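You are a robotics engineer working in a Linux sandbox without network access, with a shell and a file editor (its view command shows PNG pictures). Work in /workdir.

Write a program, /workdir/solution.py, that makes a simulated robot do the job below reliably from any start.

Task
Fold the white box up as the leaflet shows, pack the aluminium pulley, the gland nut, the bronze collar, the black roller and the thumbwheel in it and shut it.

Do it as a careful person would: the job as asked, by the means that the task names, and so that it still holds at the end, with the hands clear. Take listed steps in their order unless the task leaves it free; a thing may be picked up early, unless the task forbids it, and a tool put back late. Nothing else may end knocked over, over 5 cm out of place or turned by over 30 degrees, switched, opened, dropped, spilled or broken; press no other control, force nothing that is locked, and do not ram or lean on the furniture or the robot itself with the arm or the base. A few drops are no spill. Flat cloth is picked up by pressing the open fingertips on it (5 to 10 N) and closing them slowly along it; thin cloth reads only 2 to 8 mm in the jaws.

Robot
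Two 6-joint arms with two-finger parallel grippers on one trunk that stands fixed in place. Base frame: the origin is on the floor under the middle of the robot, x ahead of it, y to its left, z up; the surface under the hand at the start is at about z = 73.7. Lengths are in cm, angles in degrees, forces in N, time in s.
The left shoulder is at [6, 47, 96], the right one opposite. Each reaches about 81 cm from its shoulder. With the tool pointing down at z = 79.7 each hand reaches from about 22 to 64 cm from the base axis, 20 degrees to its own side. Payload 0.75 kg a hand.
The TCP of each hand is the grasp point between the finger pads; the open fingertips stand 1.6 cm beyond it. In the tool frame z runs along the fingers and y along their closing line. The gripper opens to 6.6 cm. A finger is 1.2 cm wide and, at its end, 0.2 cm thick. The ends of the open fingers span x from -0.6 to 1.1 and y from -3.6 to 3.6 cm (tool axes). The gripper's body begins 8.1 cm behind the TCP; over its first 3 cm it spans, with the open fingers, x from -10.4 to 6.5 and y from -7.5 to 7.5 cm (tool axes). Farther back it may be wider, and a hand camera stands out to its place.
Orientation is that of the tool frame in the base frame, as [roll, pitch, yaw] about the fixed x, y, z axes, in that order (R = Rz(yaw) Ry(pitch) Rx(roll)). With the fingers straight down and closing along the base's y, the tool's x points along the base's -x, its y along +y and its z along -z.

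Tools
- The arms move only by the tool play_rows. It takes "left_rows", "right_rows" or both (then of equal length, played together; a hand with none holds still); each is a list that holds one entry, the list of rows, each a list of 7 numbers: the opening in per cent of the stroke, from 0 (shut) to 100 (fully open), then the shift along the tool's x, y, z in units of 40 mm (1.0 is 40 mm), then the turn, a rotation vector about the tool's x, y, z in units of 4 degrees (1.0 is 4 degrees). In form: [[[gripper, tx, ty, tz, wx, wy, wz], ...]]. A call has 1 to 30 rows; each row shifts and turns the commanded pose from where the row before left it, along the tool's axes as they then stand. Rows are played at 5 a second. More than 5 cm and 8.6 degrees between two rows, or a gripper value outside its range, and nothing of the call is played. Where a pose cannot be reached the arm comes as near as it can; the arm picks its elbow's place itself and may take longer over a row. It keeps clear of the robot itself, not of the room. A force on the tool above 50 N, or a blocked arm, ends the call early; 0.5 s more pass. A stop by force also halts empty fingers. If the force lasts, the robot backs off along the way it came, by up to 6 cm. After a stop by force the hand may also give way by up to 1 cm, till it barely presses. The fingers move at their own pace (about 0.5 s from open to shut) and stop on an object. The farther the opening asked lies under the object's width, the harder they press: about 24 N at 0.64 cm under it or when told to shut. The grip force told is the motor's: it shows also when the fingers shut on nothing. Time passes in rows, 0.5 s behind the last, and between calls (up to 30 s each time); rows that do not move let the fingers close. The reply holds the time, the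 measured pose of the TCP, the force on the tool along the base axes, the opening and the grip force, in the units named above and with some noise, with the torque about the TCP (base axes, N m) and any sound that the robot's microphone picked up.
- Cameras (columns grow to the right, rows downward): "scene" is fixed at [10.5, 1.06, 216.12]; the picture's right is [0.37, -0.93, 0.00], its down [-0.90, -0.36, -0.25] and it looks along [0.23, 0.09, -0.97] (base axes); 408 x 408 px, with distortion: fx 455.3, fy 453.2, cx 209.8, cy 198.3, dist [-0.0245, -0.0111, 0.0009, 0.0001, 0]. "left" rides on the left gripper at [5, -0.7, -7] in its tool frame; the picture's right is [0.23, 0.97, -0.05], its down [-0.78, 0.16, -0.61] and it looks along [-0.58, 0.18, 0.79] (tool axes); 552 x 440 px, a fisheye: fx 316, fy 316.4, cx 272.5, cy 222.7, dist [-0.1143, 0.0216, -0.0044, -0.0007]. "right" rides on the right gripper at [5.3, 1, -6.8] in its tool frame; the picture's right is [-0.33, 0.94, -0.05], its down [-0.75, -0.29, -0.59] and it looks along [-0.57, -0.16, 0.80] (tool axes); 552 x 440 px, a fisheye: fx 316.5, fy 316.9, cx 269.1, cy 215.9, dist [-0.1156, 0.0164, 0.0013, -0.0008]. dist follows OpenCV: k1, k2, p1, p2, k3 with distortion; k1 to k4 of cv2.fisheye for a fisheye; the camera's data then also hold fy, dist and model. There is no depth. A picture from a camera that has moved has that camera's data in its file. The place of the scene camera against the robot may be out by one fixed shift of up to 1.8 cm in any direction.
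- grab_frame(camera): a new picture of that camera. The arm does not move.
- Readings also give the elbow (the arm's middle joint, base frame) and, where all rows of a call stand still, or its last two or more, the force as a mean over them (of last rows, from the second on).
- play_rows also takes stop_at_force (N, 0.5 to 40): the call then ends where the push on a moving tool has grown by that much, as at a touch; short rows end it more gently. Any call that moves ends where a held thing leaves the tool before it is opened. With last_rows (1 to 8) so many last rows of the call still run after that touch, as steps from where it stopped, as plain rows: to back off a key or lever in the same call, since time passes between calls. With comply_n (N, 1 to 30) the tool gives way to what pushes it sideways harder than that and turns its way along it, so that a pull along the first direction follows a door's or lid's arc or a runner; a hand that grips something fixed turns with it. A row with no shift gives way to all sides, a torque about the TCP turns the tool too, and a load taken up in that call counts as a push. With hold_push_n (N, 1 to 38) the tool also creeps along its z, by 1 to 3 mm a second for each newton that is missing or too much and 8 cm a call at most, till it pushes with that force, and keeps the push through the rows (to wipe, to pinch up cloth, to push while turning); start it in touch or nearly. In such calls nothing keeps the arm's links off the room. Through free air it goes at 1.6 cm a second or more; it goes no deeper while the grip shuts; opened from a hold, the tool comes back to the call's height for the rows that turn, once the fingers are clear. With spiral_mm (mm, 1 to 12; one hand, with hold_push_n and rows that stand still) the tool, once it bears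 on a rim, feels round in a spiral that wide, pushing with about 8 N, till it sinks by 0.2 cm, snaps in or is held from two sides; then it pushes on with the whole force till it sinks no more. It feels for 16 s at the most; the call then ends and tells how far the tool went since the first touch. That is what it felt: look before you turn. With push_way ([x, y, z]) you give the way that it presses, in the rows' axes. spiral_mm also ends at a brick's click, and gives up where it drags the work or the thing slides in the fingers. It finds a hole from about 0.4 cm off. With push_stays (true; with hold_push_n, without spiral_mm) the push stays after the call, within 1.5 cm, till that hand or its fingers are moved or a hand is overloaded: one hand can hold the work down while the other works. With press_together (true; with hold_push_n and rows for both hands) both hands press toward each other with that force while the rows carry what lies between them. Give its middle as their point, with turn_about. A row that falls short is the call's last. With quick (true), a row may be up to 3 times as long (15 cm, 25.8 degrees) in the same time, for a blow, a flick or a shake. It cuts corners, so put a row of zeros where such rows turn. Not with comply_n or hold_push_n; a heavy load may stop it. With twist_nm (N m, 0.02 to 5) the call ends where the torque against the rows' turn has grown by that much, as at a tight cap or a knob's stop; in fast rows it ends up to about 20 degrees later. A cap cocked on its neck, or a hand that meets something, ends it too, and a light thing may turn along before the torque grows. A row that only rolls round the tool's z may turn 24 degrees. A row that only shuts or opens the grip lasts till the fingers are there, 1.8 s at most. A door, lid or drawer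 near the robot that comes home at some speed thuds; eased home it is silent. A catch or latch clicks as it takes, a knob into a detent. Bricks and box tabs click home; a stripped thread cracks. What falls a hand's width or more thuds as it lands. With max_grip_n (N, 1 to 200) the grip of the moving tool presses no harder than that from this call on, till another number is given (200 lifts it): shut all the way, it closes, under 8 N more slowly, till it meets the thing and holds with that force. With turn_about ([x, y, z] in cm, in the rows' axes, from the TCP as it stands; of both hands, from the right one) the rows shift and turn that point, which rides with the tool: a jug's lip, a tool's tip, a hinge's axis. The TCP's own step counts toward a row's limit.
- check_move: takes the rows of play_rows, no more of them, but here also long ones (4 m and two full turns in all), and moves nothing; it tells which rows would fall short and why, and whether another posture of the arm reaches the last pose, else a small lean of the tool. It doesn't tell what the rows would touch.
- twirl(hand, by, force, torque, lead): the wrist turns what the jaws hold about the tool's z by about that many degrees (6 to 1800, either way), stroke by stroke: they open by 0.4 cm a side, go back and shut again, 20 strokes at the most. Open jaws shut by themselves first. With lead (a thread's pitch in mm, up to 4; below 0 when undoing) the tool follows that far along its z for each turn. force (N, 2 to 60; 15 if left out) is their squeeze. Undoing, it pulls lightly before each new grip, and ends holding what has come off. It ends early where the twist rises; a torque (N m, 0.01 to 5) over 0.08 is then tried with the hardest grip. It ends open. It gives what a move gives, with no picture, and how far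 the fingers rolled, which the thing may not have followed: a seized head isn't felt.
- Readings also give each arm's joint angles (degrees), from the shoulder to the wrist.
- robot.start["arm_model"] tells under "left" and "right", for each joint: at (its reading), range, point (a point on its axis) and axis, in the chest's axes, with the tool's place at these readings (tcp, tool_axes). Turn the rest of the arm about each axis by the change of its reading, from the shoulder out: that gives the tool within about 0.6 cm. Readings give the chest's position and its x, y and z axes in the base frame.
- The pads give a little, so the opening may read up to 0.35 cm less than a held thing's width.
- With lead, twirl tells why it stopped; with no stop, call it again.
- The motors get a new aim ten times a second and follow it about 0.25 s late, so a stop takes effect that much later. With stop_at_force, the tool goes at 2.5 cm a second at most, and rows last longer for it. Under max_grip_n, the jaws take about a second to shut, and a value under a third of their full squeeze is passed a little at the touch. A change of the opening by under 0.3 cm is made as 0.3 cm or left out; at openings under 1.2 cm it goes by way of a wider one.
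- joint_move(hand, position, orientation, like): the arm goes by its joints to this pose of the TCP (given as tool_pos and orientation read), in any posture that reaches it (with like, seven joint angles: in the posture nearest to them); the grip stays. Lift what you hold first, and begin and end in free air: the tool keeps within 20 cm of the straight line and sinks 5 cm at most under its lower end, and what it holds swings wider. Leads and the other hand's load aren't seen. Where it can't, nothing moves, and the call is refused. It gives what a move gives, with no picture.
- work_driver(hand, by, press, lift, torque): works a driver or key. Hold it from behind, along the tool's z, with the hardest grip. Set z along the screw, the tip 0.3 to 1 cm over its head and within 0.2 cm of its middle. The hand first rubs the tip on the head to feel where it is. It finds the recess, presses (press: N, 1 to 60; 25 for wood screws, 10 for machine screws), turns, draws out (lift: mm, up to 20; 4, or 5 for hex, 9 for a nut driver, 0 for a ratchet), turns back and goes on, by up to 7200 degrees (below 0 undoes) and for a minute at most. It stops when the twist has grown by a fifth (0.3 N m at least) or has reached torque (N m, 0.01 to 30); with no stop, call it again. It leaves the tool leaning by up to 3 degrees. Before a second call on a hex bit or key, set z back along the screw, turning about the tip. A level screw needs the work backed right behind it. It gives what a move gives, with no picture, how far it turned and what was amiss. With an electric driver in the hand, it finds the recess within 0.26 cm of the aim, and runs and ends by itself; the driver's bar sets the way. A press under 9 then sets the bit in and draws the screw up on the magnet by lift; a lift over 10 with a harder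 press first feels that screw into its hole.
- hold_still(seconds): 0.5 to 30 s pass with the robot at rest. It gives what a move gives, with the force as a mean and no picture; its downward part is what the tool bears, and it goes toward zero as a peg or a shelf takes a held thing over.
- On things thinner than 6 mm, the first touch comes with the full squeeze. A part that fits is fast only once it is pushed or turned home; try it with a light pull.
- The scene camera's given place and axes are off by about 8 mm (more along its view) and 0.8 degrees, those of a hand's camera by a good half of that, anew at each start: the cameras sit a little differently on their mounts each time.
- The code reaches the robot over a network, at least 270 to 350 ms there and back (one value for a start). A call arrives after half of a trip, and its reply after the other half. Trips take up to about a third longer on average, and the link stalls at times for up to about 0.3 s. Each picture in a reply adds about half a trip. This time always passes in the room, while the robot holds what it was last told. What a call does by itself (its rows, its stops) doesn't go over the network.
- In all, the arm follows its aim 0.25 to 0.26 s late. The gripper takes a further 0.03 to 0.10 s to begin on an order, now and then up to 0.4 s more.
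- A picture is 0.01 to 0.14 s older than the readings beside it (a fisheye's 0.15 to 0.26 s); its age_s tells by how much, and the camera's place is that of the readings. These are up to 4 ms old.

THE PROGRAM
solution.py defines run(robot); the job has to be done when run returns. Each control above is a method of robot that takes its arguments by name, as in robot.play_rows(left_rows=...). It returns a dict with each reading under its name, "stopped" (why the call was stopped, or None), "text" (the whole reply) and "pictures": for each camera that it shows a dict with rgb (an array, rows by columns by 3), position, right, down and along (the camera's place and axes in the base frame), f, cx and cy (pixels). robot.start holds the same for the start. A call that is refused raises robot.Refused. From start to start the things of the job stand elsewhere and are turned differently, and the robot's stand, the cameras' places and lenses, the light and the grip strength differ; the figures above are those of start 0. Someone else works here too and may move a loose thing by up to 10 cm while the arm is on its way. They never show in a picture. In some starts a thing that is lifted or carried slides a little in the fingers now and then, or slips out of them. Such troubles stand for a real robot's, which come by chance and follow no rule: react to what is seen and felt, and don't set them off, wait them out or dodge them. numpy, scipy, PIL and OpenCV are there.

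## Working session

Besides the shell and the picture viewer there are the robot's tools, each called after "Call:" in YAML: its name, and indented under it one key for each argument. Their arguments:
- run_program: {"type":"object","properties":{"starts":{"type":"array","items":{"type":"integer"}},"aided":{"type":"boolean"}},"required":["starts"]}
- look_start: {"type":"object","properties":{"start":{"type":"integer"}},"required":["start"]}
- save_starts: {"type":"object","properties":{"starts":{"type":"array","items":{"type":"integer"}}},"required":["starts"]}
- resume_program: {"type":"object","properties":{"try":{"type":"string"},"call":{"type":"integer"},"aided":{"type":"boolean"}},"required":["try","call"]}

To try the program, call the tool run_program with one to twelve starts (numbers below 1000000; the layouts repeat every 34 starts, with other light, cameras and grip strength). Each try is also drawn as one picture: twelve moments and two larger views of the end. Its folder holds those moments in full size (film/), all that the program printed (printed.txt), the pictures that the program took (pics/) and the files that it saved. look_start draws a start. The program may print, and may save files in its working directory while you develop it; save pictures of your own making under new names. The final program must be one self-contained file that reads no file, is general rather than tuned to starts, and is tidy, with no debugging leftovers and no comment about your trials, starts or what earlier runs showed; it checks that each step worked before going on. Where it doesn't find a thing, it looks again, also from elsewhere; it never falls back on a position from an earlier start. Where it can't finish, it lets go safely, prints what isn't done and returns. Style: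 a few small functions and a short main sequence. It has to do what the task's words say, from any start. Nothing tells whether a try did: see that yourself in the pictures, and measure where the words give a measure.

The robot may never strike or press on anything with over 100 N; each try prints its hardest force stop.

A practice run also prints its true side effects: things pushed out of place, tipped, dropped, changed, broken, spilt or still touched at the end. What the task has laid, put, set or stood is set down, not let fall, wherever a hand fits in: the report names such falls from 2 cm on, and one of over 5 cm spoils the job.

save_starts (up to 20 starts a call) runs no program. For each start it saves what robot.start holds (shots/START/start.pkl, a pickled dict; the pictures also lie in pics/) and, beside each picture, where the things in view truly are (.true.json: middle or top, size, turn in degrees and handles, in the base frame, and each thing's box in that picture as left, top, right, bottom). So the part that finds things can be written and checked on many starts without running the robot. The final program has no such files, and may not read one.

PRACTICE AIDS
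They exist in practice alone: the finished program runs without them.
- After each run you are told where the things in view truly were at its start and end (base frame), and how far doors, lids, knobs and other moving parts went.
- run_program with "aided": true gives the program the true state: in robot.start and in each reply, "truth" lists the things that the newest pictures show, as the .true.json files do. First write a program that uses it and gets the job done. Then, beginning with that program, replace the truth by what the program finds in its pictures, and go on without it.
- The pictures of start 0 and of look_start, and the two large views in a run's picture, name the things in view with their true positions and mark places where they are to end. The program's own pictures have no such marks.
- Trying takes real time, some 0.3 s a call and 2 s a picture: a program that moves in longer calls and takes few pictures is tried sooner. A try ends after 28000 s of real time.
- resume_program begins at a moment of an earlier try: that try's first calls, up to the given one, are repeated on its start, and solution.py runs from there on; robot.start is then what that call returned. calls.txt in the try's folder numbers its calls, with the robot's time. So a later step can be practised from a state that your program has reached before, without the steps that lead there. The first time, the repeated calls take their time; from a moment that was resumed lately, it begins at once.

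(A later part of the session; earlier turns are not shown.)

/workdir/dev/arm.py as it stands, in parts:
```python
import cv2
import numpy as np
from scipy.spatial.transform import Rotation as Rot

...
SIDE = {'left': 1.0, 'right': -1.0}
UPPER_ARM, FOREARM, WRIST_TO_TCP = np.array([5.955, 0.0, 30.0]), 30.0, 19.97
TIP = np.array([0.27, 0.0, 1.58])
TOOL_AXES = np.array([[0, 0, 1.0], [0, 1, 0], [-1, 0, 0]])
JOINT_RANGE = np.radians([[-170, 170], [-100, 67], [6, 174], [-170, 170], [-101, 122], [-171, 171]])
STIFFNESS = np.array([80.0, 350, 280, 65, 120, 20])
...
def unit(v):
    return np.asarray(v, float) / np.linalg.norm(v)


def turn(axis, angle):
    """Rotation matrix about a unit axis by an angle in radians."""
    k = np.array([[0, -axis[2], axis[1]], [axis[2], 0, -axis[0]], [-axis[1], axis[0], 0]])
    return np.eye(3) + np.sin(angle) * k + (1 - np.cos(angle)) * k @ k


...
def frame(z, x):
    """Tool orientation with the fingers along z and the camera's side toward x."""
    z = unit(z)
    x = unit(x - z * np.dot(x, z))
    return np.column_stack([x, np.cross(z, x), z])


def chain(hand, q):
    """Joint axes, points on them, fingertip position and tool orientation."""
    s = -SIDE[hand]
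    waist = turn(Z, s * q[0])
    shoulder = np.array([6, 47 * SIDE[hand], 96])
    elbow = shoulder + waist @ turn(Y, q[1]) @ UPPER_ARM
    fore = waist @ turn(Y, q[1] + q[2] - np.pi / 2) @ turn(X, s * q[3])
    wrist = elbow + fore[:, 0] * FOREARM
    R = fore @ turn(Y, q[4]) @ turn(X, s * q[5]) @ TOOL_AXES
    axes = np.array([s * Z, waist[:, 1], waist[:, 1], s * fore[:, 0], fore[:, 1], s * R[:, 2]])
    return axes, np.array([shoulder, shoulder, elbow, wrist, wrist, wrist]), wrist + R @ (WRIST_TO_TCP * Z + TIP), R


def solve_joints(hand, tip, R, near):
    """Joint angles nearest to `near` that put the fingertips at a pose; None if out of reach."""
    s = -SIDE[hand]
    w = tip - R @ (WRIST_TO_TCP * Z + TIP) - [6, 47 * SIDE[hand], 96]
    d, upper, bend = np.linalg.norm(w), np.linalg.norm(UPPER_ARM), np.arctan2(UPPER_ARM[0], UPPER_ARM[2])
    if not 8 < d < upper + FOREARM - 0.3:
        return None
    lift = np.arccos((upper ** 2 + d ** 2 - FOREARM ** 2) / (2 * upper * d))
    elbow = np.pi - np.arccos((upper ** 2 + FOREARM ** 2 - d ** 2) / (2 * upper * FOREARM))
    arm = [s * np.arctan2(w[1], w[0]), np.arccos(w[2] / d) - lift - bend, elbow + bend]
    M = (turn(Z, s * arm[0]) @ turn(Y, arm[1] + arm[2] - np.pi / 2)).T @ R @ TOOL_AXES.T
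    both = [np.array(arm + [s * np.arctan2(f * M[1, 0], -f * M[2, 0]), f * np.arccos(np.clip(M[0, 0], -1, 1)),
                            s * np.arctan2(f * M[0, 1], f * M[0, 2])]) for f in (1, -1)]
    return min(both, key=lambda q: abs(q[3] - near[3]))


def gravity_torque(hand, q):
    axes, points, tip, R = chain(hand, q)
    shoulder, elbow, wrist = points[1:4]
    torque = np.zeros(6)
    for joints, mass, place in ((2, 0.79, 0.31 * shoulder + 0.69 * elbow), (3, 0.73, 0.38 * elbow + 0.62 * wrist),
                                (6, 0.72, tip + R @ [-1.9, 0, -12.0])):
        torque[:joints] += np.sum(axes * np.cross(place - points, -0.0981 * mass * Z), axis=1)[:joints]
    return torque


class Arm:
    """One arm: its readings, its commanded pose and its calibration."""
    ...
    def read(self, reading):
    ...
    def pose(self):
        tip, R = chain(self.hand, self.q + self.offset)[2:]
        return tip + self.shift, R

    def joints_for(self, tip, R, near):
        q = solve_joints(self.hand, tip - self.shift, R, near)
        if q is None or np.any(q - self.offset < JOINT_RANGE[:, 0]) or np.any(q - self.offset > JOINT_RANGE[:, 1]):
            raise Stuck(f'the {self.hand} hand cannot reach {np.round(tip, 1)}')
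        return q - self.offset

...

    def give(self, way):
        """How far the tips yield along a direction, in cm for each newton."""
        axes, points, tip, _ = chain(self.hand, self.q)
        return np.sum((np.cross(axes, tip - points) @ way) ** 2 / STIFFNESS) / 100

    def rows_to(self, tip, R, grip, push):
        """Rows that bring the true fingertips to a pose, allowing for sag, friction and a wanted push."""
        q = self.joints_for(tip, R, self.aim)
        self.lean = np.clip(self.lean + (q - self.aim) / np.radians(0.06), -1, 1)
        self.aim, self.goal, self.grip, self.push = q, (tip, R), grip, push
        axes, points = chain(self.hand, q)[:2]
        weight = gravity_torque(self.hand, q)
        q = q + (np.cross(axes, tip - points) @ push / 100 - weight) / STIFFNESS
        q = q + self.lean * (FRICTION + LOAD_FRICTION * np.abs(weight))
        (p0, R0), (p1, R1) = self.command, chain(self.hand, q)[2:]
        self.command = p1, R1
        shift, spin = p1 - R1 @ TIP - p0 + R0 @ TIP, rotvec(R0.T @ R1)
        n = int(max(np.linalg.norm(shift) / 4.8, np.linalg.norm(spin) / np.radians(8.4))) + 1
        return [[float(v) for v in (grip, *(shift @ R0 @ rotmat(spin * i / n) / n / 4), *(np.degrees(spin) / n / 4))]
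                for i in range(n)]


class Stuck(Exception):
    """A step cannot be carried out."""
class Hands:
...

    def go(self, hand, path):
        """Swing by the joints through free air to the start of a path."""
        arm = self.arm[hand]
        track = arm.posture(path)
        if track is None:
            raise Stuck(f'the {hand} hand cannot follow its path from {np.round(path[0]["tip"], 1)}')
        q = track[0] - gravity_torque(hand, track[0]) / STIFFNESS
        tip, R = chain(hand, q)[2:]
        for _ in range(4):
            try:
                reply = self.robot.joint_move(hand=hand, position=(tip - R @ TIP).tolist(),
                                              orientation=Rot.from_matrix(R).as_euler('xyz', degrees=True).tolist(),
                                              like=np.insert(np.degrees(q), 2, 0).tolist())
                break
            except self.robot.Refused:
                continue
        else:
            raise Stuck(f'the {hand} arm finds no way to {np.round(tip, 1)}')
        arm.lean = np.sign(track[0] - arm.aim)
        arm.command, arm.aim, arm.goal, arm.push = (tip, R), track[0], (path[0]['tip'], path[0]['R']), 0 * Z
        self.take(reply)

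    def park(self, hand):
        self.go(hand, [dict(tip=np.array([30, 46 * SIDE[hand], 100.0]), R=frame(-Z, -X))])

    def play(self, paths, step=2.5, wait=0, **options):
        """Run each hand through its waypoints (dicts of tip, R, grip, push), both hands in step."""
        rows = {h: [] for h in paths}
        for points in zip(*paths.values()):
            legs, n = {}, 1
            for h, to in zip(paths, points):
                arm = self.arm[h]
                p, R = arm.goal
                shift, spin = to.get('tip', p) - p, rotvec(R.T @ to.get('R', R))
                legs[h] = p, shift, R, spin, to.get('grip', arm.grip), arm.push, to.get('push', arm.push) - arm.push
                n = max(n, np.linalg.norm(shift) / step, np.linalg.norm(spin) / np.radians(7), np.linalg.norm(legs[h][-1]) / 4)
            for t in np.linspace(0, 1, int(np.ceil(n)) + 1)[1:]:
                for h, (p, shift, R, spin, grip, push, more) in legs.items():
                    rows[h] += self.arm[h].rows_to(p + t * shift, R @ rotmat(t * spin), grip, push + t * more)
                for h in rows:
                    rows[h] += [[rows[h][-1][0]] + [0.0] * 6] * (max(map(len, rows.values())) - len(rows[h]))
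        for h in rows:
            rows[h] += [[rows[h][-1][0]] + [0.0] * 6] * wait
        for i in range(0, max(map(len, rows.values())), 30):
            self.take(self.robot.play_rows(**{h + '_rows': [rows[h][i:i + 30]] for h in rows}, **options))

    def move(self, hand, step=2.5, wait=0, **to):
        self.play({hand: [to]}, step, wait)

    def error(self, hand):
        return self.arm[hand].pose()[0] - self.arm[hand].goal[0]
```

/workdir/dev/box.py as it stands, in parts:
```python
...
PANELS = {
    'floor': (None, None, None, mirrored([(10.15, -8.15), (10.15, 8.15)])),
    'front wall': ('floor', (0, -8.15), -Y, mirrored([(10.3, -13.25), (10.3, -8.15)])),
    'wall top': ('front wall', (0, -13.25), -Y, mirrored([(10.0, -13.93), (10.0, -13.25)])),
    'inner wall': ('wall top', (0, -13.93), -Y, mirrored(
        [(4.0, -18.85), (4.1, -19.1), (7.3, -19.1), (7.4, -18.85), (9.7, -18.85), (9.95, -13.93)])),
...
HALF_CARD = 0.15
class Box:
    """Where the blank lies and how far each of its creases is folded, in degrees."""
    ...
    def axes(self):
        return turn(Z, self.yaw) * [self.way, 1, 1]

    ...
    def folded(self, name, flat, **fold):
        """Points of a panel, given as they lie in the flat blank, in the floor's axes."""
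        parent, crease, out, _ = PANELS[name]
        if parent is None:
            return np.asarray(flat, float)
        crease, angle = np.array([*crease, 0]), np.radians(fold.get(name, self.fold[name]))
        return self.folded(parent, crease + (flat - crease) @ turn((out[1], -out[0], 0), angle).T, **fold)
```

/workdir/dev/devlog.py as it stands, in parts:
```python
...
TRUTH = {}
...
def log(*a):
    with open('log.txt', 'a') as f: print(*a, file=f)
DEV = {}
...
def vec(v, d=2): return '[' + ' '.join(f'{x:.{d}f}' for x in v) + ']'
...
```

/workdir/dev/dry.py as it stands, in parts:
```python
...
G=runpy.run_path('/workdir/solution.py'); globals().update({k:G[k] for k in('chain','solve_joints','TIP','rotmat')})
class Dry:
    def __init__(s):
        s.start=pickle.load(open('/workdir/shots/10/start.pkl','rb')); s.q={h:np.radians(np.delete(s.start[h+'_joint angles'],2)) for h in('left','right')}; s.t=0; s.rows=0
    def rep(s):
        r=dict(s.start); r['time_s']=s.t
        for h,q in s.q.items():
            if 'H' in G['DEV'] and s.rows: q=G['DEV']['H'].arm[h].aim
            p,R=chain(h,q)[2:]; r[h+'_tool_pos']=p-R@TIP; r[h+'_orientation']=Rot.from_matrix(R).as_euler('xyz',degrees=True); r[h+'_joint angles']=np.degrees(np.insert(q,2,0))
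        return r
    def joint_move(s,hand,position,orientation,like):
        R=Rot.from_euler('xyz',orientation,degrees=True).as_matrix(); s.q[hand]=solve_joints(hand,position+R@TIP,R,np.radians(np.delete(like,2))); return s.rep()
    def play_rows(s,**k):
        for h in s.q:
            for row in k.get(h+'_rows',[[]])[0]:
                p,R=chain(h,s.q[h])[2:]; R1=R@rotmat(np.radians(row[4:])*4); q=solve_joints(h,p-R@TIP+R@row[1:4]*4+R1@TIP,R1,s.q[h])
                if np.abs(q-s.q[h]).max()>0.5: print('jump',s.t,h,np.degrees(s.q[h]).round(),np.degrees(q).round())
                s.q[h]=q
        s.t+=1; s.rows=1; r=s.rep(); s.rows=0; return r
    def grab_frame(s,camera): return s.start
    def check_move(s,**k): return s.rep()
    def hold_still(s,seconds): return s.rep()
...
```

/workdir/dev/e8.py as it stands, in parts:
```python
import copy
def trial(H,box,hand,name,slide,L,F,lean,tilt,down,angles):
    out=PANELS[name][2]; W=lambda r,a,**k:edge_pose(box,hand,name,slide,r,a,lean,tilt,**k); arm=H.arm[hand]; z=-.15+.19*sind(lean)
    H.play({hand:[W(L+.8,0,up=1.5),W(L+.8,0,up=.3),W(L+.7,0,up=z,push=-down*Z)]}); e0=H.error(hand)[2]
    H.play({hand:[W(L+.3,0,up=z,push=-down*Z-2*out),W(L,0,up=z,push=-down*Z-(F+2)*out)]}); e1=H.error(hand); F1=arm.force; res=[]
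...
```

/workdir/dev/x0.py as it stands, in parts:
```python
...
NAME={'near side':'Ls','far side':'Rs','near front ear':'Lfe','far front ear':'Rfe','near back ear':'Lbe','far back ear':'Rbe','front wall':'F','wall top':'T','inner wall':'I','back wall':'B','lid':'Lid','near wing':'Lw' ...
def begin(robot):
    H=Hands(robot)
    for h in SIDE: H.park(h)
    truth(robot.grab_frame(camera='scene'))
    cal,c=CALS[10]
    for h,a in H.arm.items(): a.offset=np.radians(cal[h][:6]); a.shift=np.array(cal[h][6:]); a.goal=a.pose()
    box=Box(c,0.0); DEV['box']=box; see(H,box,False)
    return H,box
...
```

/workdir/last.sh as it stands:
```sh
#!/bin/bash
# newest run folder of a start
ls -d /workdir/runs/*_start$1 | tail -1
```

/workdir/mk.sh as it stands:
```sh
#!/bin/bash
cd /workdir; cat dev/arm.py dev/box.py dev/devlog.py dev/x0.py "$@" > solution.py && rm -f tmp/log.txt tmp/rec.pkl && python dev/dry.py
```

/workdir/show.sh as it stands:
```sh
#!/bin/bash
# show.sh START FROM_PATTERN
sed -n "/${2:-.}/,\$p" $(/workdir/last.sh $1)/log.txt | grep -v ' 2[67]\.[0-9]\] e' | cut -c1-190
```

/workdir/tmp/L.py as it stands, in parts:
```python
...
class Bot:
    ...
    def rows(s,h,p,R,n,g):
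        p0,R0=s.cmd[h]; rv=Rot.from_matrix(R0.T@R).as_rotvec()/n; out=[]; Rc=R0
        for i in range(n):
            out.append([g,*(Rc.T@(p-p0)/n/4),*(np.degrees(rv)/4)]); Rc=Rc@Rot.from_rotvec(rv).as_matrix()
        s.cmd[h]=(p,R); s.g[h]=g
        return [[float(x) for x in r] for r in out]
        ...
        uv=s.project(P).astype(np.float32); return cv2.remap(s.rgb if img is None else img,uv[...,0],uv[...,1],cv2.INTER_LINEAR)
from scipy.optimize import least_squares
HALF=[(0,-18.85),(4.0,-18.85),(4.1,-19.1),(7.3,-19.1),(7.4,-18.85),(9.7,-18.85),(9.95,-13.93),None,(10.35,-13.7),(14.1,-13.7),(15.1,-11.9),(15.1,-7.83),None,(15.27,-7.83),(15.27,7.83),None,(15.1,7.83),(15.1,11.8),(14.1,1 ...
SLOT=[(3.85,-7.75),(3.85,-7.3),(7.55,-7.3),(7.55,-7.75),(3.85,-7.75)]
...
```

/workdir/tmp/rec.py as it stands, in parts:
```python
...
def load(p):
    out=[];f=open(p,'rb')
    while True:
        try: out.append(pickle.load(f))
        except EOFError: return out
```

View /workdir/runs/027_start10/pics/188_left.png

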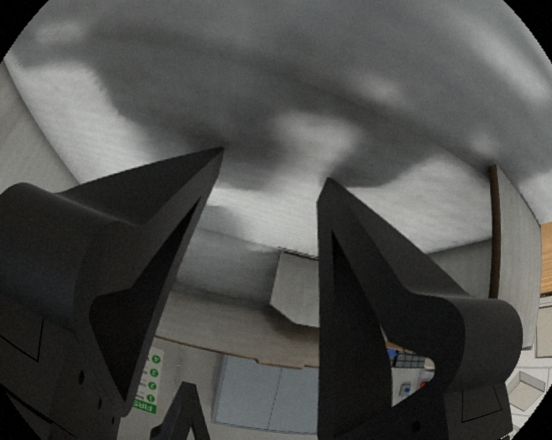

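```bash
cd /workdir
python - <<'E'
s=open('dev/arm.py').read()
a=s.index('def solve_joints'); b=s.index('def gravity_torque')
s=s[:a]+'''def wrist_from_shoulder(hand, tip, R):
    return tip - R @ (WRIST_TO_TCP * Z + TIP) - SHOULDER[hand]


def solve_joints(hand, tip, R):
    """Joint angles that put the fingertips at a pose, or point the stretched arm at it."""
    s, w = -SIDE[hand], wrist_from_shoulder(hand, tip, R)
    upper, bend = np.linalg.norm(UPPER_ARM), np.arctan2(UPPER_ARM[0], UPPER_ARM[2])
    d = min(np.linalg.norm(w), upper + FOREARM - 0.01)
    lift = np.arccos((upper ** 2 + d ** 2 - FOREARM ** 2) / (2 * upper * d))
    elbow = np.pi - np.arccos((upper ** 2 + FOREARM ** 2 - d ** 2) / (2 * upper * FOREARM))
    arm = [s * np.arctan2(w[1], w[0]), np.arccos(unit(w)[2]) - lift - bend, elbow + bend]
    M = (turn(Z, s * arm[0]) @ turn(Y, arm[1] + arm[2] - np.pi / 2)).T @ R @ TOOL_AXES.T
    return np.array(arm + [s * np.arctan2(M[1, 0], -M[2, 0]), np.arccos(np.clip(M[0, 0], -1, 1)),
                           s * np.arctan2(M[0, 1], M[0, 2])])


'''+s[b:]
s=s.replace("UPPER_ARM, FOREARM,","SHOULDER = {hand: np.array([6, 47 * s, 96]) for hand, s in SIDE.items()}\nUPPER_ARM, FOREARM,",1)
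s=s.replace("shoulder = np.array([6, 47 * SIDE[hand], 96])","shoulder = SHOULDER[hand]")
s=s.replace("[6, 174]","[20, 174]").replace("[-101, 122]","[8, 122]")
a=s.index('    def joints_for'); b=s.index('    def give')
s=s[:a]+'''    def joints_for(self, tip, R):
        q = solve_joints(self.hand, tip - self.shift, R) - self.offset
        if np.any(q < JOINT_RANGE[:, 0]) or np.any(q > JOINT_RANGE[:, 1]):
            raise Stuck(f'the {self.hand} hand cannot reach {np.round(tip, 1)}')
        return q

    def slack(self, path):
        """How much reach and joint travel is left along a path, in cm (four degrees count as one)."""
        q = np.unwrap([solve_joints(self.hand, to['tip'] - self.shift, to['R']) - self.offset for to in path], axis=0)
        q -= 2 * np.pi * np.round(q.mean(axis=0) / (2 * np.pi))
        reach = max(np.linalg.norm(wrist_from_shoulder(self.hand, to['tip'] - self.shift, to['R'])) for to in path)
        travel = np.minimum(q.min(axis=0) - JOINT_RANGE[:, 0], JOINT_RANGE[:, 1] - q.max(axis=0))
        return np.r_[59.3 - reach, np.degrees(travel) / 4]

'''+s[b:]
s=s.replace("self.joints_for(tip, R, self.aim)","self.joints_for(tip, R)")
a=s.index('    def go(self'); b=s.index('        tip, R = chain(hand, q)[2:]\n        for _')
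s=s[:a]+'''    def go(self, hand, to):
        """Swing by the joints through free air to a waypoint."""
        arm = self.arm[hand]
        aim = arm.joints_for(to['tip'], to['R'])
        q = aim - gravity_torque(hand, aim) / STIFFNESS
'''+s[b:]
s=s.replace("np.sign(track[0] - arm.aim)","np.sign(aim - arm.aim)").replace("(tip, R), track[0], (path[0]['tip'], path[0]['R']), 0 * Z","(tip, R), aim, (to['tip'], to['R']), 0 * Z")
s=s.replace("self.go(hand, [dict(tip=np.array([30, 46 * SIDE[hand], 100.0]), R=frame(-Z, -X))])","""rest = np.array([30, 46 * SIDE[hand], 100.0])
        if np.any(self.arm[hand].goal[0] != rest):
            self.go(hand, dict(tip=rest, R=frame(-Z, -X)))""")
s=s.replace("""            self.take(self.robot.play_rows(**{h + '_rows': [rows[h][i:i + 30]] for h in rows}, **options))
""","""            self.take(self.robot.play_rows(**{h + '_rows': [rows[h][i:i + 30]] for h in rows}, **options))
            if self.reply['stopped']:
                raise Stuck(self.reply['stopped'])
""")
s=s.replace("import cv2\n","import copy\n\nimport cv2\n").replace("from scipy.spatial","from scipy.optimize import least_squares\nfrom scipy.spatial")
open('dev/arm.py','w').write(s)
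s=open('dev/dry.py').read()
s=s.replace(",R,np.radians(np.delete(like,2)))",",R)").replace("R1,s.q[h])","R1)")
s=s.replace("class Dry:\n","class Dry:\n    class Refused(Exception): pass\n")
open('dev/dry.py','w').write(s)
s=open('dev/box.py').read()
s+='''
    def corners(self, name):
        return self.at(self.folded(name, np.array([(x, y, 0.0) for x, y in PANELS[name][3]])))

    def place(self):
        return np.array([*self.middle[:2], self.yaw])

    def put(self, place):
        self.middle, self.yaw = np.array([place[0], place[1], self.middle[2]]), place[2]
        return self
'''
open('dev/box.py','w').write(s)
E
cat > dev/steps.py <<'E'


OTHER = {'left': 'right', 'right': 'left'}
CREASE_MOMENT = 1.5
# Balls (middle in tool axes from the fingertips, radius) that cover the open gripper and its cameras.
HAND = np.array([(x, s * y, z, r) for x, y, z, r in [(0, 3.4, -0.5, 0.5), (-0.3, 4.2, -4, 1.3), (-0.5, 5.2, -8, 2.2),
                                                     (0, 5.4, -11.2, 2.2)] for s in (1, -1)]
                + [(4.8, 0, -9.2, 2.4), (-8, 0, -11.8, 3), (-4, 0, -13.5, 3), (0, 0, -15, 4), (0, 0, -21.5, 4.5)])


def sind(a):
    return np.sin(np.radians(a))


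def cosd(a):
    return np.cos(np.radians(a))


def at_rest(angle):
    """Where a crease comes to rest after it was folded this far."""
    return max(0.0, 0.59 * (angle - 11.5))


def toward_box(box, hand):
    return -Y if hand == box.lid_hand else Y


def waypoint(box, point, z, x, grip=100, finger=0 * X, push=0 * X):
    """Puts the lowest corner of the fingertips, or of the pad on the side `finger`, at a point of the box."""
    A = box.axes()
    R = frame(A @ z, A @ x)
    corner = -0.49 * np.clip(R[2, 0] * 5, -1, 1) * R[:, 0] + np.sign(R[:, 1] @ A @ finger) * 0.033 * grip * R[:, 1]
    return dict(tip=box.at(point) - corner, R=R, grip=grip, push=A @ push)


def balls(path):
    return np.concatenate([to['tip'] + HAND[:, :3] @ to['R'].T for to in path]), np.tile(HAND[:, 3], len(path))


def slack(job, box, paths):
    """The room, in cm, that the box and the hands' paths have left from each of their limits."""
    left = [job.leaflet.gap(box.corners(name)).min() for name in PANELS]
    left += list(job.table.inside(box.at([[-2, -4, 0], [-2, 8, 0]])))
    for hand, path in paths.items():
        p, r = balls(path)
        left += [*job.hands.arm[hand].slack(path), (job.leaflet.gap(p) - r).min(), (np.maximum(p[:, 0] - 17.8, p[:, 2] - 84) - r).min()]
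    if len(paths) == 2:
        (p, r), (q, s) = map(balls, paths.values())
        left.append((np.linalg.norm(p[:, None] - q, axis=2) - r[:, None] - s).min())
    return np.array(left)


def best_place(job, box, plan):
    """The nearest place for the box at which the paths of plan(box) have room, and how much they have."""
    def room(place):
        trial = copy.copy(box).put(place)
        return slack(job, trial, plan(trial))
    here, scale = box.place(), np.array([1, 1, 0.05])
    if room(here).min() > 1.0:
        return here, room(here).min()
    step = least_squares(lambda d: np.r_[np.minimum(room(here + d * scale) - 2.2, 0), 0.04 * d], np.zeros(3), ftol=0.01, x_scale=5).x
    best = here + step * scale
    return (best, room(best).min()) if room(best).min() > room(here).min() + 0.4 else (here, room(here).min())


def make_room(job, plan):
    for _ in range(3):
        place, room = best_place(job, job.box, plan)
        log('   place', vec(place * [1, 1, 57.3], 1), f'room {room:.1f}')
        if np.all(place == job.box.place()):
            return
        slide_box(job, place)
        job.look()


def hold_path(box, hand, spot, force=30, tilt=38):
    """Down from above until the fingertips press on a spot of the blank."""
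    distance = np.linalg.norm((box.at([*spot, 0]) - SHOULDER[hand])[:2])
    way, tilt = toward_box(box, hand), min(tilt, np.interp(distance, [35, 62], [0, 38]))
    return [waypoint(box, [*spot, z], way * sind(tilt) - Z * cosd(tilt), -way, grip=50, push=-f * Z)
            for z, f in ((10, 0), (0.7, 0), (HALF_CARD, force))]


def run_path(hands, hand, path, **how):
    hands.go(hand, path[0])
    hands.play({hand: path}, **how)


def let_go(hands, *which, up=10):
    hands.play({h: [dict(push=0 * Z, tip=hands.arm[h].pose()[0]), dict(tip=hands.arm[h].pose()[0] + up * Z)] for h in which})


def begin_step(job, hand, path, spot, tilt=38):
    """Make room for path(box), hold the blank down with the other hand, and go to the path's start."""
    def hold(box):
        return hold_path(box, OTHER[hand], spot, tilt=tilt)
    make_room(job, lambda box: {hand: path(box), OTHER[hand]: hold(box)[1:]})
    run_path(job.hands, OTHER[hand], hold(job.box))
    job.see()
    job.hands.go(hand, path(job.box)[0])


def end_step(job, hand):
    job.hands.park(hand)
    let_go(job.hands, OTHER[hand])
    job.look()


def against_holder(job, hand, path):
    """One hand follows a path while the other pushes back; the box goes where the holding hand goes."""
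    holder = job.hands.arm[OTHER[hand]]
    before = holder.pose()[0]
    job.hands.play({hand: path, holder.hand: [dict(push=holder.push * Z - to['push'] * [0.8, 0.8, 0]) for to in path]})
    job.box.middle[:2] += (holder.pose()[0] - before)[:2]


def slide_box(job, place):
    hands, box = job.hands, job.box
    spots = {box.lid_hand: (0, 22), box.front_hand: (0, -3)}
    def pressing(place):
        return {hand: hold_path(copy.copy(box).put(place), hand, spot, 8)[-1] for hand, spot in spots.items()}
    for hand, spot in spots.items():
        run_path(hands, hand, hold_path(box, hand, spot, 8))
    way = [pressing(p) for p in np.linspace(box.place(), place, 8)]
    hands.play({hand: [to[hand] for to in way] for hand in spots}, step=1)
    hands.play({hand: [dict(tip=way[-1][hand]['tip'] - hands.error(hand) * [1, 1, 0])] for hand in spots}, step=0.3)
    let_go(hands, *spots)
    box.put(place)


class Arc:
    """The way of one fingertip round a crease of the floor."""

    def __init__(self, box, hand, name, along, reach, lean, tilt=0):
        self.box, self.hand, self.name, self.reach, self.lean, self.tilt = box, hand, name, reach, lean, tilt
        _, crease, self.out, outline = PANELS[name]
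        self.side = toward_box(box, hand) if self.out[0] else X
        self.hinge = np.array([*crease, 0]) + along * np.abs(self.side)
        self.moment = CREASE_MOMENT * np.ptp(np.array(outline) @ self.side[:2])

    def radial(self, angle):
        return self.out * cosd(angle) + Z * sind(angle)

    def at(self, angle, beyond=0.0, up=0.0, push=0 * Z):
        z = -cosd(self.tilt) * self.radial(90 - self.lean) + sind(self.tilt) * self.side
        point = self.hinge + (self.reach + beyond) * self.radial(angle) + up * Z
        return waypoint(self.box, point, z, -self.side, finger=self.out, push=push)

    def behind(self, angle, force=0.0):
        """The fingertip on the panel's outer face, pushing it round."""
        return self.at(angle, np.interp(angle, [0, 60], [-0.5, -1.1]), push=force * self.radial(angle + 90))

    def outline(self, angle):
        return [self.at(0, 1, 10), self.at(0, 1.3)] + [self.behind(a) for a in np.linspace(0, angle, 4)[1:]]


def lift_edge(job, arc, force, top):
    """Press a pad against a flat panel's edge and carry the edge up until the crease has taken a set."""
    out, lift = arc.out, 0.8 * arc.moment / arc.reach
    against_holder(job, arc.hand, [
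        arc.at(0, 0.9, 3), arc.at(0, 0.9, 0.3), arc.at(0, 0.8, -0.12, -4 * Z),
        arc.at(0, 0.3, -0.12, -4 * Z - 2 * out), arc.at(0, 0, -0.12, -4 * Z - force * out)])
    against_holder(job, arc.hand, [
        arc.at(a, 0, -0.1, lift * min(a / 10, 1) * arc.radial(a + 90) - force * arc.radial(a))
        for a in np.linspace(0, top, 10)] + [arc.at(top, 0.2), arc.at(top, 1.3), arc.at(top / 2, 1.3)])
    arc.box.fold[arc.name] = at_rest(top)


def push_round(job, hand, pose, angles, force):
    """Follow pose(angle, force) through the angles, adding force wherever the fingertip lags."""
    arm, most = job.hands.arm[hand], 2 * force + 12
    for i, (a, b) in enumerate(zip(angles + angles[-1:] * 4, angles[1:] + angles[-1:] * 4)):
        against_holder(job, hand, [pose(t, force) for t in np.linspace(a, b, int((b - a) / 8) + 2)[1:]])
        way = pose(b, 1)['push']
        lag = (pose(b, 0)['tip'] - arm.pose()[0]) @ way
        DEV.get('quiet') or log('   round', round(b), f'{force:.1f} lag {lag:.2f}')
        if i >= len(angles) - 2 and lag < 0.3:
            break
        force = np.clip(force + 0.9 * lag / arm.give(way), 0, most)
    return force


def fold_over(job, arc, angle):
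    """Get under a raised edge and fold the panel over by an angle."""
    box, low = arc.box, max(arc.box.fold[arc.name] - 75 / arc.reach, 15 / arc.reach)
    job.hands.play({arc.hand: [arc.at(low, 1.3), arc.behind(low)]})
    angles = [*np.linspace(low, 0.85 * angle, 5), angle]
    force = push_round(job, arc.hand, arc.behind, angles, arc.moment / (arc.reach - 1))
    rest = box.fold[arc.name] = at_rest(angle)
    back = rest - 60 / arc.reach
    against_holder(job, arc.hand, [arc.behind(a, force * max(0, a - rest) / (angle - rest))
                                   for a in np.linspace(angle, back, 9)] + [arc.at(back, 1.5), arc.at(back, 1.5, 4)])


def pinch_path(box, name, spot, along, camera, angles, grip, back=0.0):
    """Fingers that point along `along` and hold a panel at a spot, at each of the fold angles."""
    path = []
    for angle in angles:
        flat = np.array([*spot, 0]) - back * along + np.array([0 * X, along, camera])
        p, z, x = box.at(box.folded(name, flat, **{name: angle}))
        path.append(dict(tip=p, R=frame(z - p, x - p), grip=grip, push=0 * Z))
    return path


def raise_panel(job, hand, name, spot, angle, forces, top, tilt=38, **shape):
    log('==', name)
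    begin_step(job, hand, lambda box: Arc(box, hand, name, **shape).outline(angle), spot, tilt)
    arc = Arc(job.box, hand, name, **shape)
    for force in forces:
        lift_edge(job, arc, force, top)
        job.feel()
        if job.box.fold[name] > 5:
            break
    fold_over(job, arc, angle)


def raise_side(job, name):
    s, hand = PANELS[name][2][0], job.box.front_hand
    log('==', name)
    shape = dict(along=-3, reach=5.12, lean=12, tilt=32 if s > 0 else 16)
    begin_step(job, hand, lambda box: Arc(box, hand, name, **shape).outline(162), (-5 * s, -2.5))
    arc = Arc(job.box, hand, name, **shape)
    for force in (18, 22, 25):
        lift_edge(job, arc, force, 42)
        job.feel()
        if job.box.fold[name] > 5:
            break
    fold_over(job, arc, 162)
    end_step(job, hand)


def ear_path(box, name):
    """Take an ear by its faces from above, roll it round its crease and let it go at rest."""
    side, (x, _), out, _ = PANELS[name]
    s, now, rest = np.sign(x), box.fold[name], at_rest(156)
    upright = copy.deepcopy(box)
    upright.fold[side] = 88.5

    def path(angles, grip, back=0.0):
        return pinch_path(upright, name, (13.5 * s, 11.6 * out[1]), -s * X, s * out, angles, grip, back)
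    roll = path([0, 0, 0, *np.linspace(0, 156, 12), 156, 156, *np.linspace(156, rest, 6)], 0)
    take = [dict(to, R=roll[0]['R']) for to in path([0.6 * now], 100, 7) + path([0.6 * now], 100) + path([0.3 * now], 60)]
    return take + roll + path([rest] * 3, 45) + path([rest], 45, 7)


def fold_ear(job, name):
    log('==', name)
    y = PANELS[name][2][1]
    hand = job.box.lid_hand if y > 0 else job.box.front_hand
    begin_step(job, hand, lambda box: ear_path(box, name), (0, -16 * y))
    job.hands.play({hand: ear_path(job.box, name)})
    job.box.fold[name] = at_rest(156)
    end_step(job, hand)


def roll_pose(box, angle, force, grip=100):
    """The inner finger on the inner wall, which stands at an angle to the table: up to 90 with the front wall."""
    front = np.interp(angle, [0, 88, 130, 160, 230, 270], [0, 88, 90, 88, 88, 90])
    way = angle + np.interp(angle, [90, 150, 180, 230], [0, 15, 10, 0])
    fold = {'front wall': front, 'wall top': min(0.8 * (angle - front), 90)}
    fold['inner wall'] = angle - sum(fold.values())
    point = box.folded('inner wall', np.array([0, np.interp(angle, [230, 270], [-17.5, -18.4]), -0.2]), **fold)
    lean = np.interp(angle, [90, 190], [35, 0])
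    return waypoint(box, point, Y * sind(lean) - Z * cosd(lean), -X, grip, finger=Y, push=force * (Y * sind(way) + Z * cosd(way)))


def close_front(job):
    hands, box, hand = job.hands, job.box, job.box.front_hand
    log('== front')
    shape = dict(along=0, reach=10.7, lean=25)
    begin_step(job, hand, lambda box: Arc(box, hand, 'front wall', **shape).outline(80)
               + [roll_pose(box, a, 0) for a in (25, 90, 180, 270)], (0, 4))
    arc = Arc(box, hand, 'front wall', **shape)
    for force in (15, 18, 21):
        lift_edge(job, arc, force, 35)
        job.feel()
        if box.fold['front wall'] > 5:
            break
    fold_over(job, arc, 80)
    roll_inner_wall(job)
    end_step(job, hand)


def roll_inner_wall(job):
    hands, box = job.hands, job.box
    hand, low = box.front_hand, box.fold['front wall'] - 10
    first = roll_pose(box, low, 0)
    away = box.axes() @ -Y
    hands.play({hand: [dict(first, tip=first['tip'] + 3.5 * away + 8 * Z), dict(first, tip=first['tip'] + 3.5 * away), first]})
    push_round(job, hand, lambda a, f: roll_pose(box, a, f), [low, 90], 3)
    force = push_round(job, hand, lambda a, f: roll_pose(box, a, f), [90, 120, 150, 180, 205, 230], 6)
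    DEV['quiet'] = 0
    against_holder(job, hand, [roll_pose(box, a, force * f, g) for a, f, g in
                               zip(np.linspace(230, 255, 6), np.linspace(1, 0.5, 6), np.linspace(75, 45, 6))])
    hands.play({hand: [roll_pose(box, 270, 0, 15) | dict(grip=g) for g in (45, 30, 15, 0)]}, wait=4)
    for f in (8, 16, 24):
        if hands.arm[hand].width > 1.2:
            against_holder(job, hand, [roll_pose(box, 270, f, 15) | dict(grip=0)])
    against_holder(job, hand, [roll_pose(box, 270, 0, 15) | dict(grip=0)])
    hands.move(hand, grip=60, wait=3)
    let_go(hands, hand)
    box.fold.update({'front wall': 90, 'wall top': 90, 'inner wall': 90})
E
cat > dev/x1.py <<'E'
class Plane:
    def __init__(s,p,n): s.p,s.n=np.array(p,float),unit(n)
    def gap(s,P): return (P-s.p)@s.n
    inside=gap
class Job:
    def __init__(s,robot,dry=None,**folds):
        s.hands,s.box=begin(robot); s.leaflet=Plane([66,0,73],[-0.9,0.2,0.42]); s.table=Plane([27,0,73],[1,0,0])
        if DEV.get('dry') and dry: s.box.put(dry)
        for k in NAME:
            for part,v in folds.items():
                if part.replace('_',' ') in k and (DEV.get('dry') or NAME[k] not in TRUTH): s.box.fold[k]=TRUTH[NAME[k]]=v
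    def see(s): see(s.hands,s.box)
    def feel(s): see(s.hands,s.box,False)
    def look(s):
        for h in SIDE: s.hands.park(h)
        s.see()
E
cat > dev/e16.py <<'E'
def main(robot):
    job=Job(robot,(42.2,-4.3,0),side=90,_ear=-40); DEV['quiet']=1
    for name in ('near front ear','far front ear','far back ear','near back ear'): fold_ear(job,name)
    close_front(job)
E
time ./mk.sh dev/steps.py dev/x1.py dev/e16.py; grep -E '==|place' tmp/log.txt
```

```text
ok 61
== near front ear
   place [42.2 -4.3 0.0] room 4.7
== far front ear
   place [40.7 -5.5 -2.7] room 2.2
   place [40.7 -5.5 -2.7] room 2.2
== far back ear
   place [36.0 -0.6 7.3] room 2.2
   place [36.0 -0.6 7.3] room 2.2
== near back ear
   place [36.0 -0.6 7.3] room -1.8
== front
   place [41.2 -8.2 4.7] room 2.2
   place [41.2 -8.2 4.7] room 2.2
real	0m1.445s
user	0m1.492s
sys	0m0.067s
```

```bash
cd /workdir && cat > tmp/k.py <<'E'
import pickle,types
for f in('arm','box','steps','x1'): exec(open(f'/workdir/dev/{f}.py').read())
np.set_printoptions(precision=1,suppress=True,linewidth=200)
st=pickle.load(open('/workdir/shots/10/start.pkl','rb')); A={h:Arm(h,st) for h in SIDE}
job=types.SimpleNamespace(hands=types.SimpleNamespace(arm=A),leaflet=Plane([66,0,73],[-0.9,0.2,0.42]),table=Plane([27,0,73],[1,0,0]))
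E
cat > tmp/t.py <<'E'
exec(open('/workdir/tmp/k.py').read())
for pl in ((36,-0.6,7.3),(40,-0.6,7.3),(40,-0.6,0)):
    box=Box([*pl[:2],73.2],np.radians(pl[2])); box.fold.update({'near side':90,'far side':90,'near back ear':-40})
    print(slack(job,box,{'left':ear_path(box,'near back ear'),'right':hold_path(box,'right',(0,-16))[1:]})[15:])
E
python tmp/t.py
```

```text
[ 7.5  6.  10.2 25.8  6.5 15.7 42.   9.2  1.4 30.8 -1.8 17.3 32.7  7.9 17.6 37.7  7.  24.4 18.2 12.9  3.5]
[11.5 10.   8.4 27.   5.8 14.2 42.   9.7  2.7 27.2  1.4 14.9 34.   7.  19.2 36.3  7.8 22.3 14.4 17.   4.3]
[11.  11.   9.2 27.4  6.1 14.9 42.   9.4  5.2 26.7  2.5 16.7 33.3  7.7 18.  37.2  6.7 25.3 16.2 14.6  3.8]
```

```bash
cd /workdir && python - <<'E'
s=open('dev/steps.py').read()
s=s.replace("(np.maximum(p[:, 0] - 17.8, p[:, 2] - 84) - r).min()]","(gap_to_stand(p) - r).min()]")
s=s.replace("def slack(job","""def gap_to_stand(points):
    return ((points - [17.8, 0, 84]) @ np.array([X, unit([0.15, 0, 1])]).T).max(axis=1)


def slack(job""")
open('dev/steps.py','w').write(s)
E
./mk.sh dev/steps.py dev/x1.py dev/e16.py; grep -E '==|place' tmp/log.txt | tail -6
```

```text
ok 66
== near back ear
   place [40.1 -0.6 2.4] room 2.2
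   place [40.1 -0.6 2.4] room 2.2
== front
   place [44.2 -5.8 0.1] room 2.2
   place [44.2 -5.8 0.1] room 2.2
```

Call:
resume_program:
  try: "026_start10"
  call: 66
  aided: true

```text
start 10: the program ran to its end; ended at 409 s after 118 calls; force stops 0; side effects: none; picture: runs/028_start10/film.png
truly, at the start (base frame, cm): white box middle [43.3, 2.2, 73.2], turned 0.0 degrees; aluminium pulley middle [31.8, 33.6, 74.0], turned -11.0 degrees; white box inside top [43.3, 2.4, 73.4], turned 0.0 degrees; gland nut middle [35.7, -20.8, 74.0], turned 179.0 degrees; bronze collar middle [32.6, 43.3, 74.1], turned -45.0 degrees; black roller middle [51.7, -25.6, 74.0], turned 5.0 degrees; thumbwheel middle [51.8, -33.1, 73.9], turned -58.0 degrees; white box left front ear middle [30.5, -8.5, 73.2], turned to -0.0 degrees (shut 90.0, open 0.0); white box wall top middle [43.2, -11.4, 73.2], turned to -0.0 degrees (shut 90.0, open 0.0); white box inner wall middle [43.2, -14.2, 73.2], turned to -0.0 degrees (shut 90.0, open 0.0); white box front wall middle [43.2, -8.5, 73.2], turned to -0.0 degrees (shut 90.0, open 0.0); white box left side middle [30.6, 2.3, 73.2], turned to 0.0 degrees (shut 90.0, open 0.0); white box left back ear middle [30.7, 13.0, 73.2], turned to 0.0 degrees (shut 90.0, open 0.0); white box left lid wing middle [31.8, 23.5, 73.2], turned to 0.0 degrees (shut 90.0, open 0.0); white box back wall middle [43.4, 12.9, 73.2], turned to -0.0 degrees (shut 90.0, open 0.0); white box lid middle [43.4, 23.1, 73.2], turned to 0.0 degrees (shut 90.0, open 0.0)
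truly, at the end (base frame, cm): white box middle [43.8, -7.2, 73.2], turned 4.0 degrees; aluminium pulley middle [31.1, 34.5, 74.0], turned -16.0 degrees; white box inside top [43.8, -7.1, 73.4], turned 4.0 degrees; gland nut middle [35.6, -26.8, 74.0], turned -163.0 degrees; bronze collar middle [32.6, 43.3, 74.1], turned -45.0 degrees; black roller middle [52.1, -26.6, 74.0], turned 2.0 degrees; thumbwheel middle [51.8, -33.1, 73.9], turned -58.0 degrees; white box inner wall middle [44.8, -23.0, 75.9], turned to 2.2 degrees (shut 90.0, open 0.0); white box lid flap middle [41.8, 23.4, 73.2], turned to 0.1 degrees (shut 90.0, open 0.0); white box wall top middle [44.6, -20.7, 74.2], turned to 26.0 degrees (shut 90.0, open 0.0); white box left front ear middle [36.9, -16.0, 75.9], turned to 80.1 degrees (shut 90.0, open 0.0); white box front wall middle [44.4, -17.9, 73.6], turned to 8.4 degrees (shut 90.0, open 0.0); white box left lid wing middle [30.8, 13.3, 73.2], turned to 0.1 degrees (shut 90.0, open 0.0); white box lid middle [42.5, 13.7, 73.2], turned to 0.0 degrees (shut 90.0, open 0.0)
truly, parts that move: white box left front ear turns from 90 (shut) to 0 (open) degrees: -0 at the start, -40.7 to 99.8 on the way, 80.1 at the end; white box wall top turns from 90 (shut) to 0 (open) degrees: -0 at the start, -0 to 41.3 on the way, 26 at the end; white box inner wall turns from 90 (shut) to 0 (open) degrees: -0 at the start, -0 to 6.6 on the way, 2.2 at the end; white box front wall turns from 90 (shut) to 0 (open) degrees: -0 at the start, -0.9 to 27.4 on the way, 8.4 at the end; white box left side turns from 90 (shut) to 0 (open) degrees: 0 at the start, 0 to 92.6 on the way, 87.3 at the end; white box left back ear turns from 90 (shut) to 0 (open) degrees: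 0 at the start, -40.7 to 99.3 on the way, 79.8 at the end; white box left lid wing turns from 90 (shut) to 0 (open) degrees: 0 at the start, 0 to 0.1 on the way, 0.1 at the end; white box back wall turns from 90 (shut) to 0 (open) degrees: -0 at the start, -0.7 to 0.3 on the way, -0 at the end
```

```bash
cd /workdir && ./show.sh 10
```

```text
136 l[30.3 46.1 100.1] e[0.32 0.09 0.13] F[7 1 4] w3.3 r[30.3 -45.7 100.3] e[-0.04 0.01 -0.01] F[7 1 3] w6.6 Fl=0 I=0 Lw=0 Lfe=-41 T=0 Lid=0 F=0 box=(42.2,-4.3,73.2,-0.3,0) 
137 r[30.3 -45.9 100.2] e[0.30 0.06 0.20] F[8 1 3] w6.6  
== near front ear
   place [42.2 -4.3 -0.3] room 4.7
  seen Lfe=-41 box=(42.3, -4.3, 73.2, -0.4, 0) Ls=93 Rs=92 Rfe=-40 Lbe=-41 Rbe=-40
  seen Lfe=80 box=(42.0, -4.5, 73.2, -1.2, 0) Ls=90 Rs=91 Rfe=-40 Lbe=-41 Rbe=-40
== far front ear
   place [40.8 -5.5 -3.4] room 2.2
  seen Lfe=80 box=(41.0, -5.5, 73.2, -3.4, 0) Ls=90 Rs=91 Rfe=-40 Lbe=-41 Rbe=-40
   place [41.0 -5.5 -3.4] room 2.1
  seen Lfe=80 box=(41.1, -5.5, 73.2, -3.5, 0) Ls=90 Rs=91 Rfe=-40 Lbe=-41 Rbe=-40
  seen Lfe=80 box=(41.2, -5.7, 73.2, -3.0, 0) Ls=90 Rs=89 Rfe=80 Lbe=-41 Rbe=-40
== far back ear
   place [36.2 -0.5 7.6] room 2.2
  seen Lfe=80 box=(36.6, -0.6, 73.2, 6.4, 0) Ls=90 Rs=89 Rfe=80 Lbe=-41 Rbe=-40
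   place [36.6 -0.6 6.4] room 1.7
  seen Lfe=80 box=(36.6, -0.5, 73.2, 6.8, 0) Ls=90 Rs=89 Rfe=80 Lbe=-41 Rbe=-40
  seen Lfe=80 box=(36.6, -0.5, 73.2, 6.4, 0) Ls=90 Rs=88 Rfe=80 Lbe=-41 Rbe=80
== near back ear
   place [40.9 -0.8 6.6] room 2.2
  seen Lfe=80 box=(41.1, -1.1, 73.2, 6.7, 0) Ls=90 Rs=88 Rfe=80 Lbe=-41 Rbe=80
   place [41.1 -1.1 6.7] room 2.4
  seen Lfe=80 box=(41.1, -1.0, 73.2, 6.6, 0) Ls=90 Rs=88 Rfe=80 Lbe=-41 Rbe=80
  seen Lfe=80 F=-1 box=(40.9, -0.9, 73.3, 7.0, 0) Ls=88 Rs=88 Rfe=80 Lbe=80 Rbe=80
== front
   place [44.7 -5.7 5.1] room 2.2
  seen Lfe=80 box=(45.0, -5.9, 73.2, 5.3, 0) Ls=88 Rs=88 Rfe=80 Lbe=80 Rbe=80
   place [45.0 -5.9 5.3] room 2.2
  seen Lfe=80 box=(45.0, -5.9, 73.2, 5.3, 0) Ls=88 Rs=88 Rfe=80 Lbe=80 Rbe=80
393 r[0.1 -7.7 1.1] e[0.13 0.02 -0.02] F[2 4 3] w3.0 I=2 Lfe=80 T=26 F=8 box=(43.4,-7.3,73.2,3.1,0) Ls=87 Rs=87 Rfe=80 Lbe=80 Rbe=80 B=0 Rw=0 
396 l[0.1 3.5 0.5] e[-1.34 -1.44 0.07] F[3 -7 21] w3.3 r[0.1 -7.8 0.6] e[0.13 -0.01 0.01] F[0 2 4] w0.0  
397  
399  
401 r[0.2 -7.8 10.6] e[0.09 0.00 -0.00] F[-0 -1 -6] w4.0  
406 l[0.2 3.4 10.7] e[0.08 -0.19 0.21] F[1 0 -7] w3.3 box=(43.8,-7.2,73.2,3.7,0) 
  seen I=2 Lfe=80 T=26 F=8 box=(43.8, -7.2, 73.2, 3.6, 0) Ls=87 Rs=87 Rfe=80 Lbe=80 Rbe=80
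```

```bash
cd /workdir && cat > rec.py <<'E'
import pickle,numpy as np,sys,subprocess
d=sys.argv[1]
d=subprocess.getoutput(f'/workdir/last.sh {d}') if d.isdigit() else '/workdir/runs/'+d
t0,t1=float(sys.argv[2]),float(sys.argv[3]); keys=sys.argv[4:]
f=open(d+'/rec.pkl','rb'); R=[]
while True:
    try: R.append(pickle.load(f))
    except EOFError: break
v=lambda a,n=1:'['+' '.join(f'{x:.{n}f}' for x in a)+']'
for r in R:
    if t0<r['t']<t1:
        b=r['truth'].get('box',(0,0,0,0)); c,s=np.cos(np.radians(b[3])),np.sin(np.radians(b[3])); A=np.array([[c,-s,0],[s,c,0],[0,0,1]])
        print(f"{r['t']:.0f}",*[h[0]+v((r[h]['pose'][0]-b[:3])@A)+'e'+v((r[h]['pose'][0]-r[h]['goal'][0])@A)+'p'+v(r[h]['push']@A,0)+f"w{r[h]['w']:.1f}" for h in('left','right') if abs(r[h]['pose'][0][1])<44],v(b[:4]),*[f"{k}={r['truth'].get(k,0):.0f}" for k in keys])
E
python rec.py 10 340 392 F T I
```

```text
341 r[-0.1 -2.5 10.5]e[0.2 0.0 0.0]p[0 0 0]w3.3 [45.0 -5.9 73.2 5.4] F=0 T=0 I=0
343 [45.0 -5.9 73.2 5.3] F=0 T=0 I=0
345 l[-0.0 3.7 11.0]e[-0.0 0.1 0.7]p[0 0 0]w3.3 [45.0 -5.9 73.2 5.3] F=0 T=0 I=0
349 l[0.1 3.6 0.5]e[0.1 0.0 0.0]p[0 0 -30]w3.3 [45.0 -5.9 73.2 5.3] F=0 T=0 I=0
351 l[0.1 3.6 0.5]e[0.1 -0.0 0.0]p[0 0 -30]w3.3 r[-0.1 -17.1 11.8]e[-0.1 -0.2 0.4]p[0 0 0]w3.3 [45.0 -5.9 73.2 5.3] F=0 T=0 I=0
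355 l[0.1 3.6 0.5]e[0.1 -0.0 0.0]p[-0 -12 -30]w3.3 r[-0.0 -15.9 1.3]e[-0.0 -0.0 0.0]p[0 15 -4]w6.6 [45.0 -5.9 73.2 5.3] F=-0 T=0 I=0
359 l[0.0 3.5 0.5]e[-0.3 -0.5 0.1]p[0 0 -30]w3.3 r[1.1 -16.3 5.2]e[0.2 -0.0 0.1]p[0 0 0]w6.6 [44.6 -6.3 73.2 3.8] F=-0 T=26 I=1
361 l[0.1 3.6 0.5]e[-1.0 -1.1 0.1]p[0 -14 -30]w3.3 r[-1.1 -11.4 1.5]e[-1.9 3.8 0.2]p[-0 18 -4]w6.6 [43.9 -7.0 73.2 3.6] F=6 T=38 I=6
366 l[0.0 3.5 0.5]e[-1.5 -1.5 0.0]p[0 0 -30]w3.3 r[1.0 -16.2 5.1]e[0.2 -0.0 0.1]p[0 0 0]w6.6 [43.4 -7.4 73.2 3.0] F=10 T=26 I=3
367 l[0.0 3.5 0.5]e[-1.5 -1.5 0.0]p[0 0 -30]w3.3 r[0.0 -15.2 1.9]e[0.0 0.1 -0.1]p[0 0 0]w6.6 [43.4 -7.4 73.2 3.0] F=10 T=26 I=3
369 l[0.1 3.5 0.5]e[-1.5 -1.5 0.1]p[0 -1 -30]w3.3 r[0.2 -14.3 5.0]e[0.2 0.3 0.3]p[-0 1 3]w6.6 [43.4 -7.4 73.2 2.9] F=10 T=26 I=3
370 l[0.1 3.5 0.5]e[-1.5 -1.5 0.1]p[0 -0 -30]w3.3 r[0.1 -13.3 7.1]e[0.1 -0.1 -0.1]p[-0 0 0]w6.6 [43.4 -7.4 73.2 2.9] F=18 T=32 I=4
372 l[0.1 3.6 0.5]e[-1.5 -1.5 0.1]p[0 -1 -30]w3.3 r[0.1 -11.3 8.9]e[0.0 -0.2 -0.1]p[-0 1 1]w6.6 [43.4 -7.4 73.2 3.0] F=27 T=41 I=7
373 l[0.1 3.6 0.5]e[-1.5 -1.5 0.1]p[-0 -1 -30]w3.3 r[-0.2 -8.2 10.5]e[-0.2 0.5 0.2]p[0 2 1]w6.6 [43.4 -7.4 73.2 3.0] F=8 T=41 I=2
374 l[0.0 3.5 0.5]e[-1.5 -1.4 0.1]p[0 0 -30]w3.3 r[0.0 -6.9 10.9]e[-0.0 0.0 0.0]p[0 0 0]w6.6 [43.4 -7.3 73.2 3.0] F=8 T=41 I=2
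378 l[0.0 3.5 0.5]e[-1.5 -1.4 0.1]p[0 0 -30]w3.3 r[0.3 -15.3 12.5]e[0.2 -0.1 0.1]p[0 0 0]w6.6 [43.4 -7.3 73.2 2.8] F=8 T=26 I=2
380 l[0.1 3.5 0.5]e[-1.5 -1.4 0.1]p[0 0 -30]w3.3 r[0.1 -19.0 2.7]e[0.1 0.0 0.0]p[0 0 0]w6.6 [43.4 -7.3 73.2 2.8] F=8 T=26 I=2
383 l[0.1 3.5 0.5]e[-1.5 -1.4 0.0]p[0 -2 -30]w3.3 r[-0.2 -10.6 7.6]e[-0.3 0.7 0.1]p[-0 3 0]w6.6 [43.4 -7.3 73.2 2.8] F=8 T=26 I=2
384 l[0.1 3.5 0.5]e[-1.5 -1.4 0.1]p[0 -4 -30]w3.3 r[-0.7 -8.3 7.4]e[-0.7 1.1 -0.1]p[-0 5 -4]w6.6 [43.4 -7.3 73.2 2.9] F=8 T=26 I=2
386 l[0.1 3.5 0.5]e[-1.4 -1.4 0.1]p[0 -0 -30]w3.3 r[0.1 -8.0 6.7]e[0.0 0.0 0.0]p[-0 0 -0]w6.6 [43.4 -7.3 73.2 2.9] F=8 T=26 I=2
388 l[0.1 3.5 0.5]e[-1.4 -1.4 0.1]p[-0 0 -30]w3.3 r[0.0 -7.4 5.4]e[-0.0 0.0 0.0]p[0 -0 -0]w6.6 [43.4 -7.3 73.2 2.9] F=8 T=26 I=2
390 l[0.1 3.6 0.5]e[-1.4 -1.4 0.1]p[-0 0 -30]w3.3 r[0.1 -7.7 3.8]e[0.1 -0.0 0.0]p[0 -0 -0]w6.6 [43.4 -7.3 73.2 2.9] F=8 T=26 I=2
391 l[0.1 3.6 0.5]e[-1.4 -1.4 0.1]p[-0 0 -30]w3.3 r[0.3 -8.5 2.6]e[0.2 -0.0 0.1]p[0 -0 -0]w6.6 [43.4 -7.3 73.2 2.9] F=8 T=26 I=2
```

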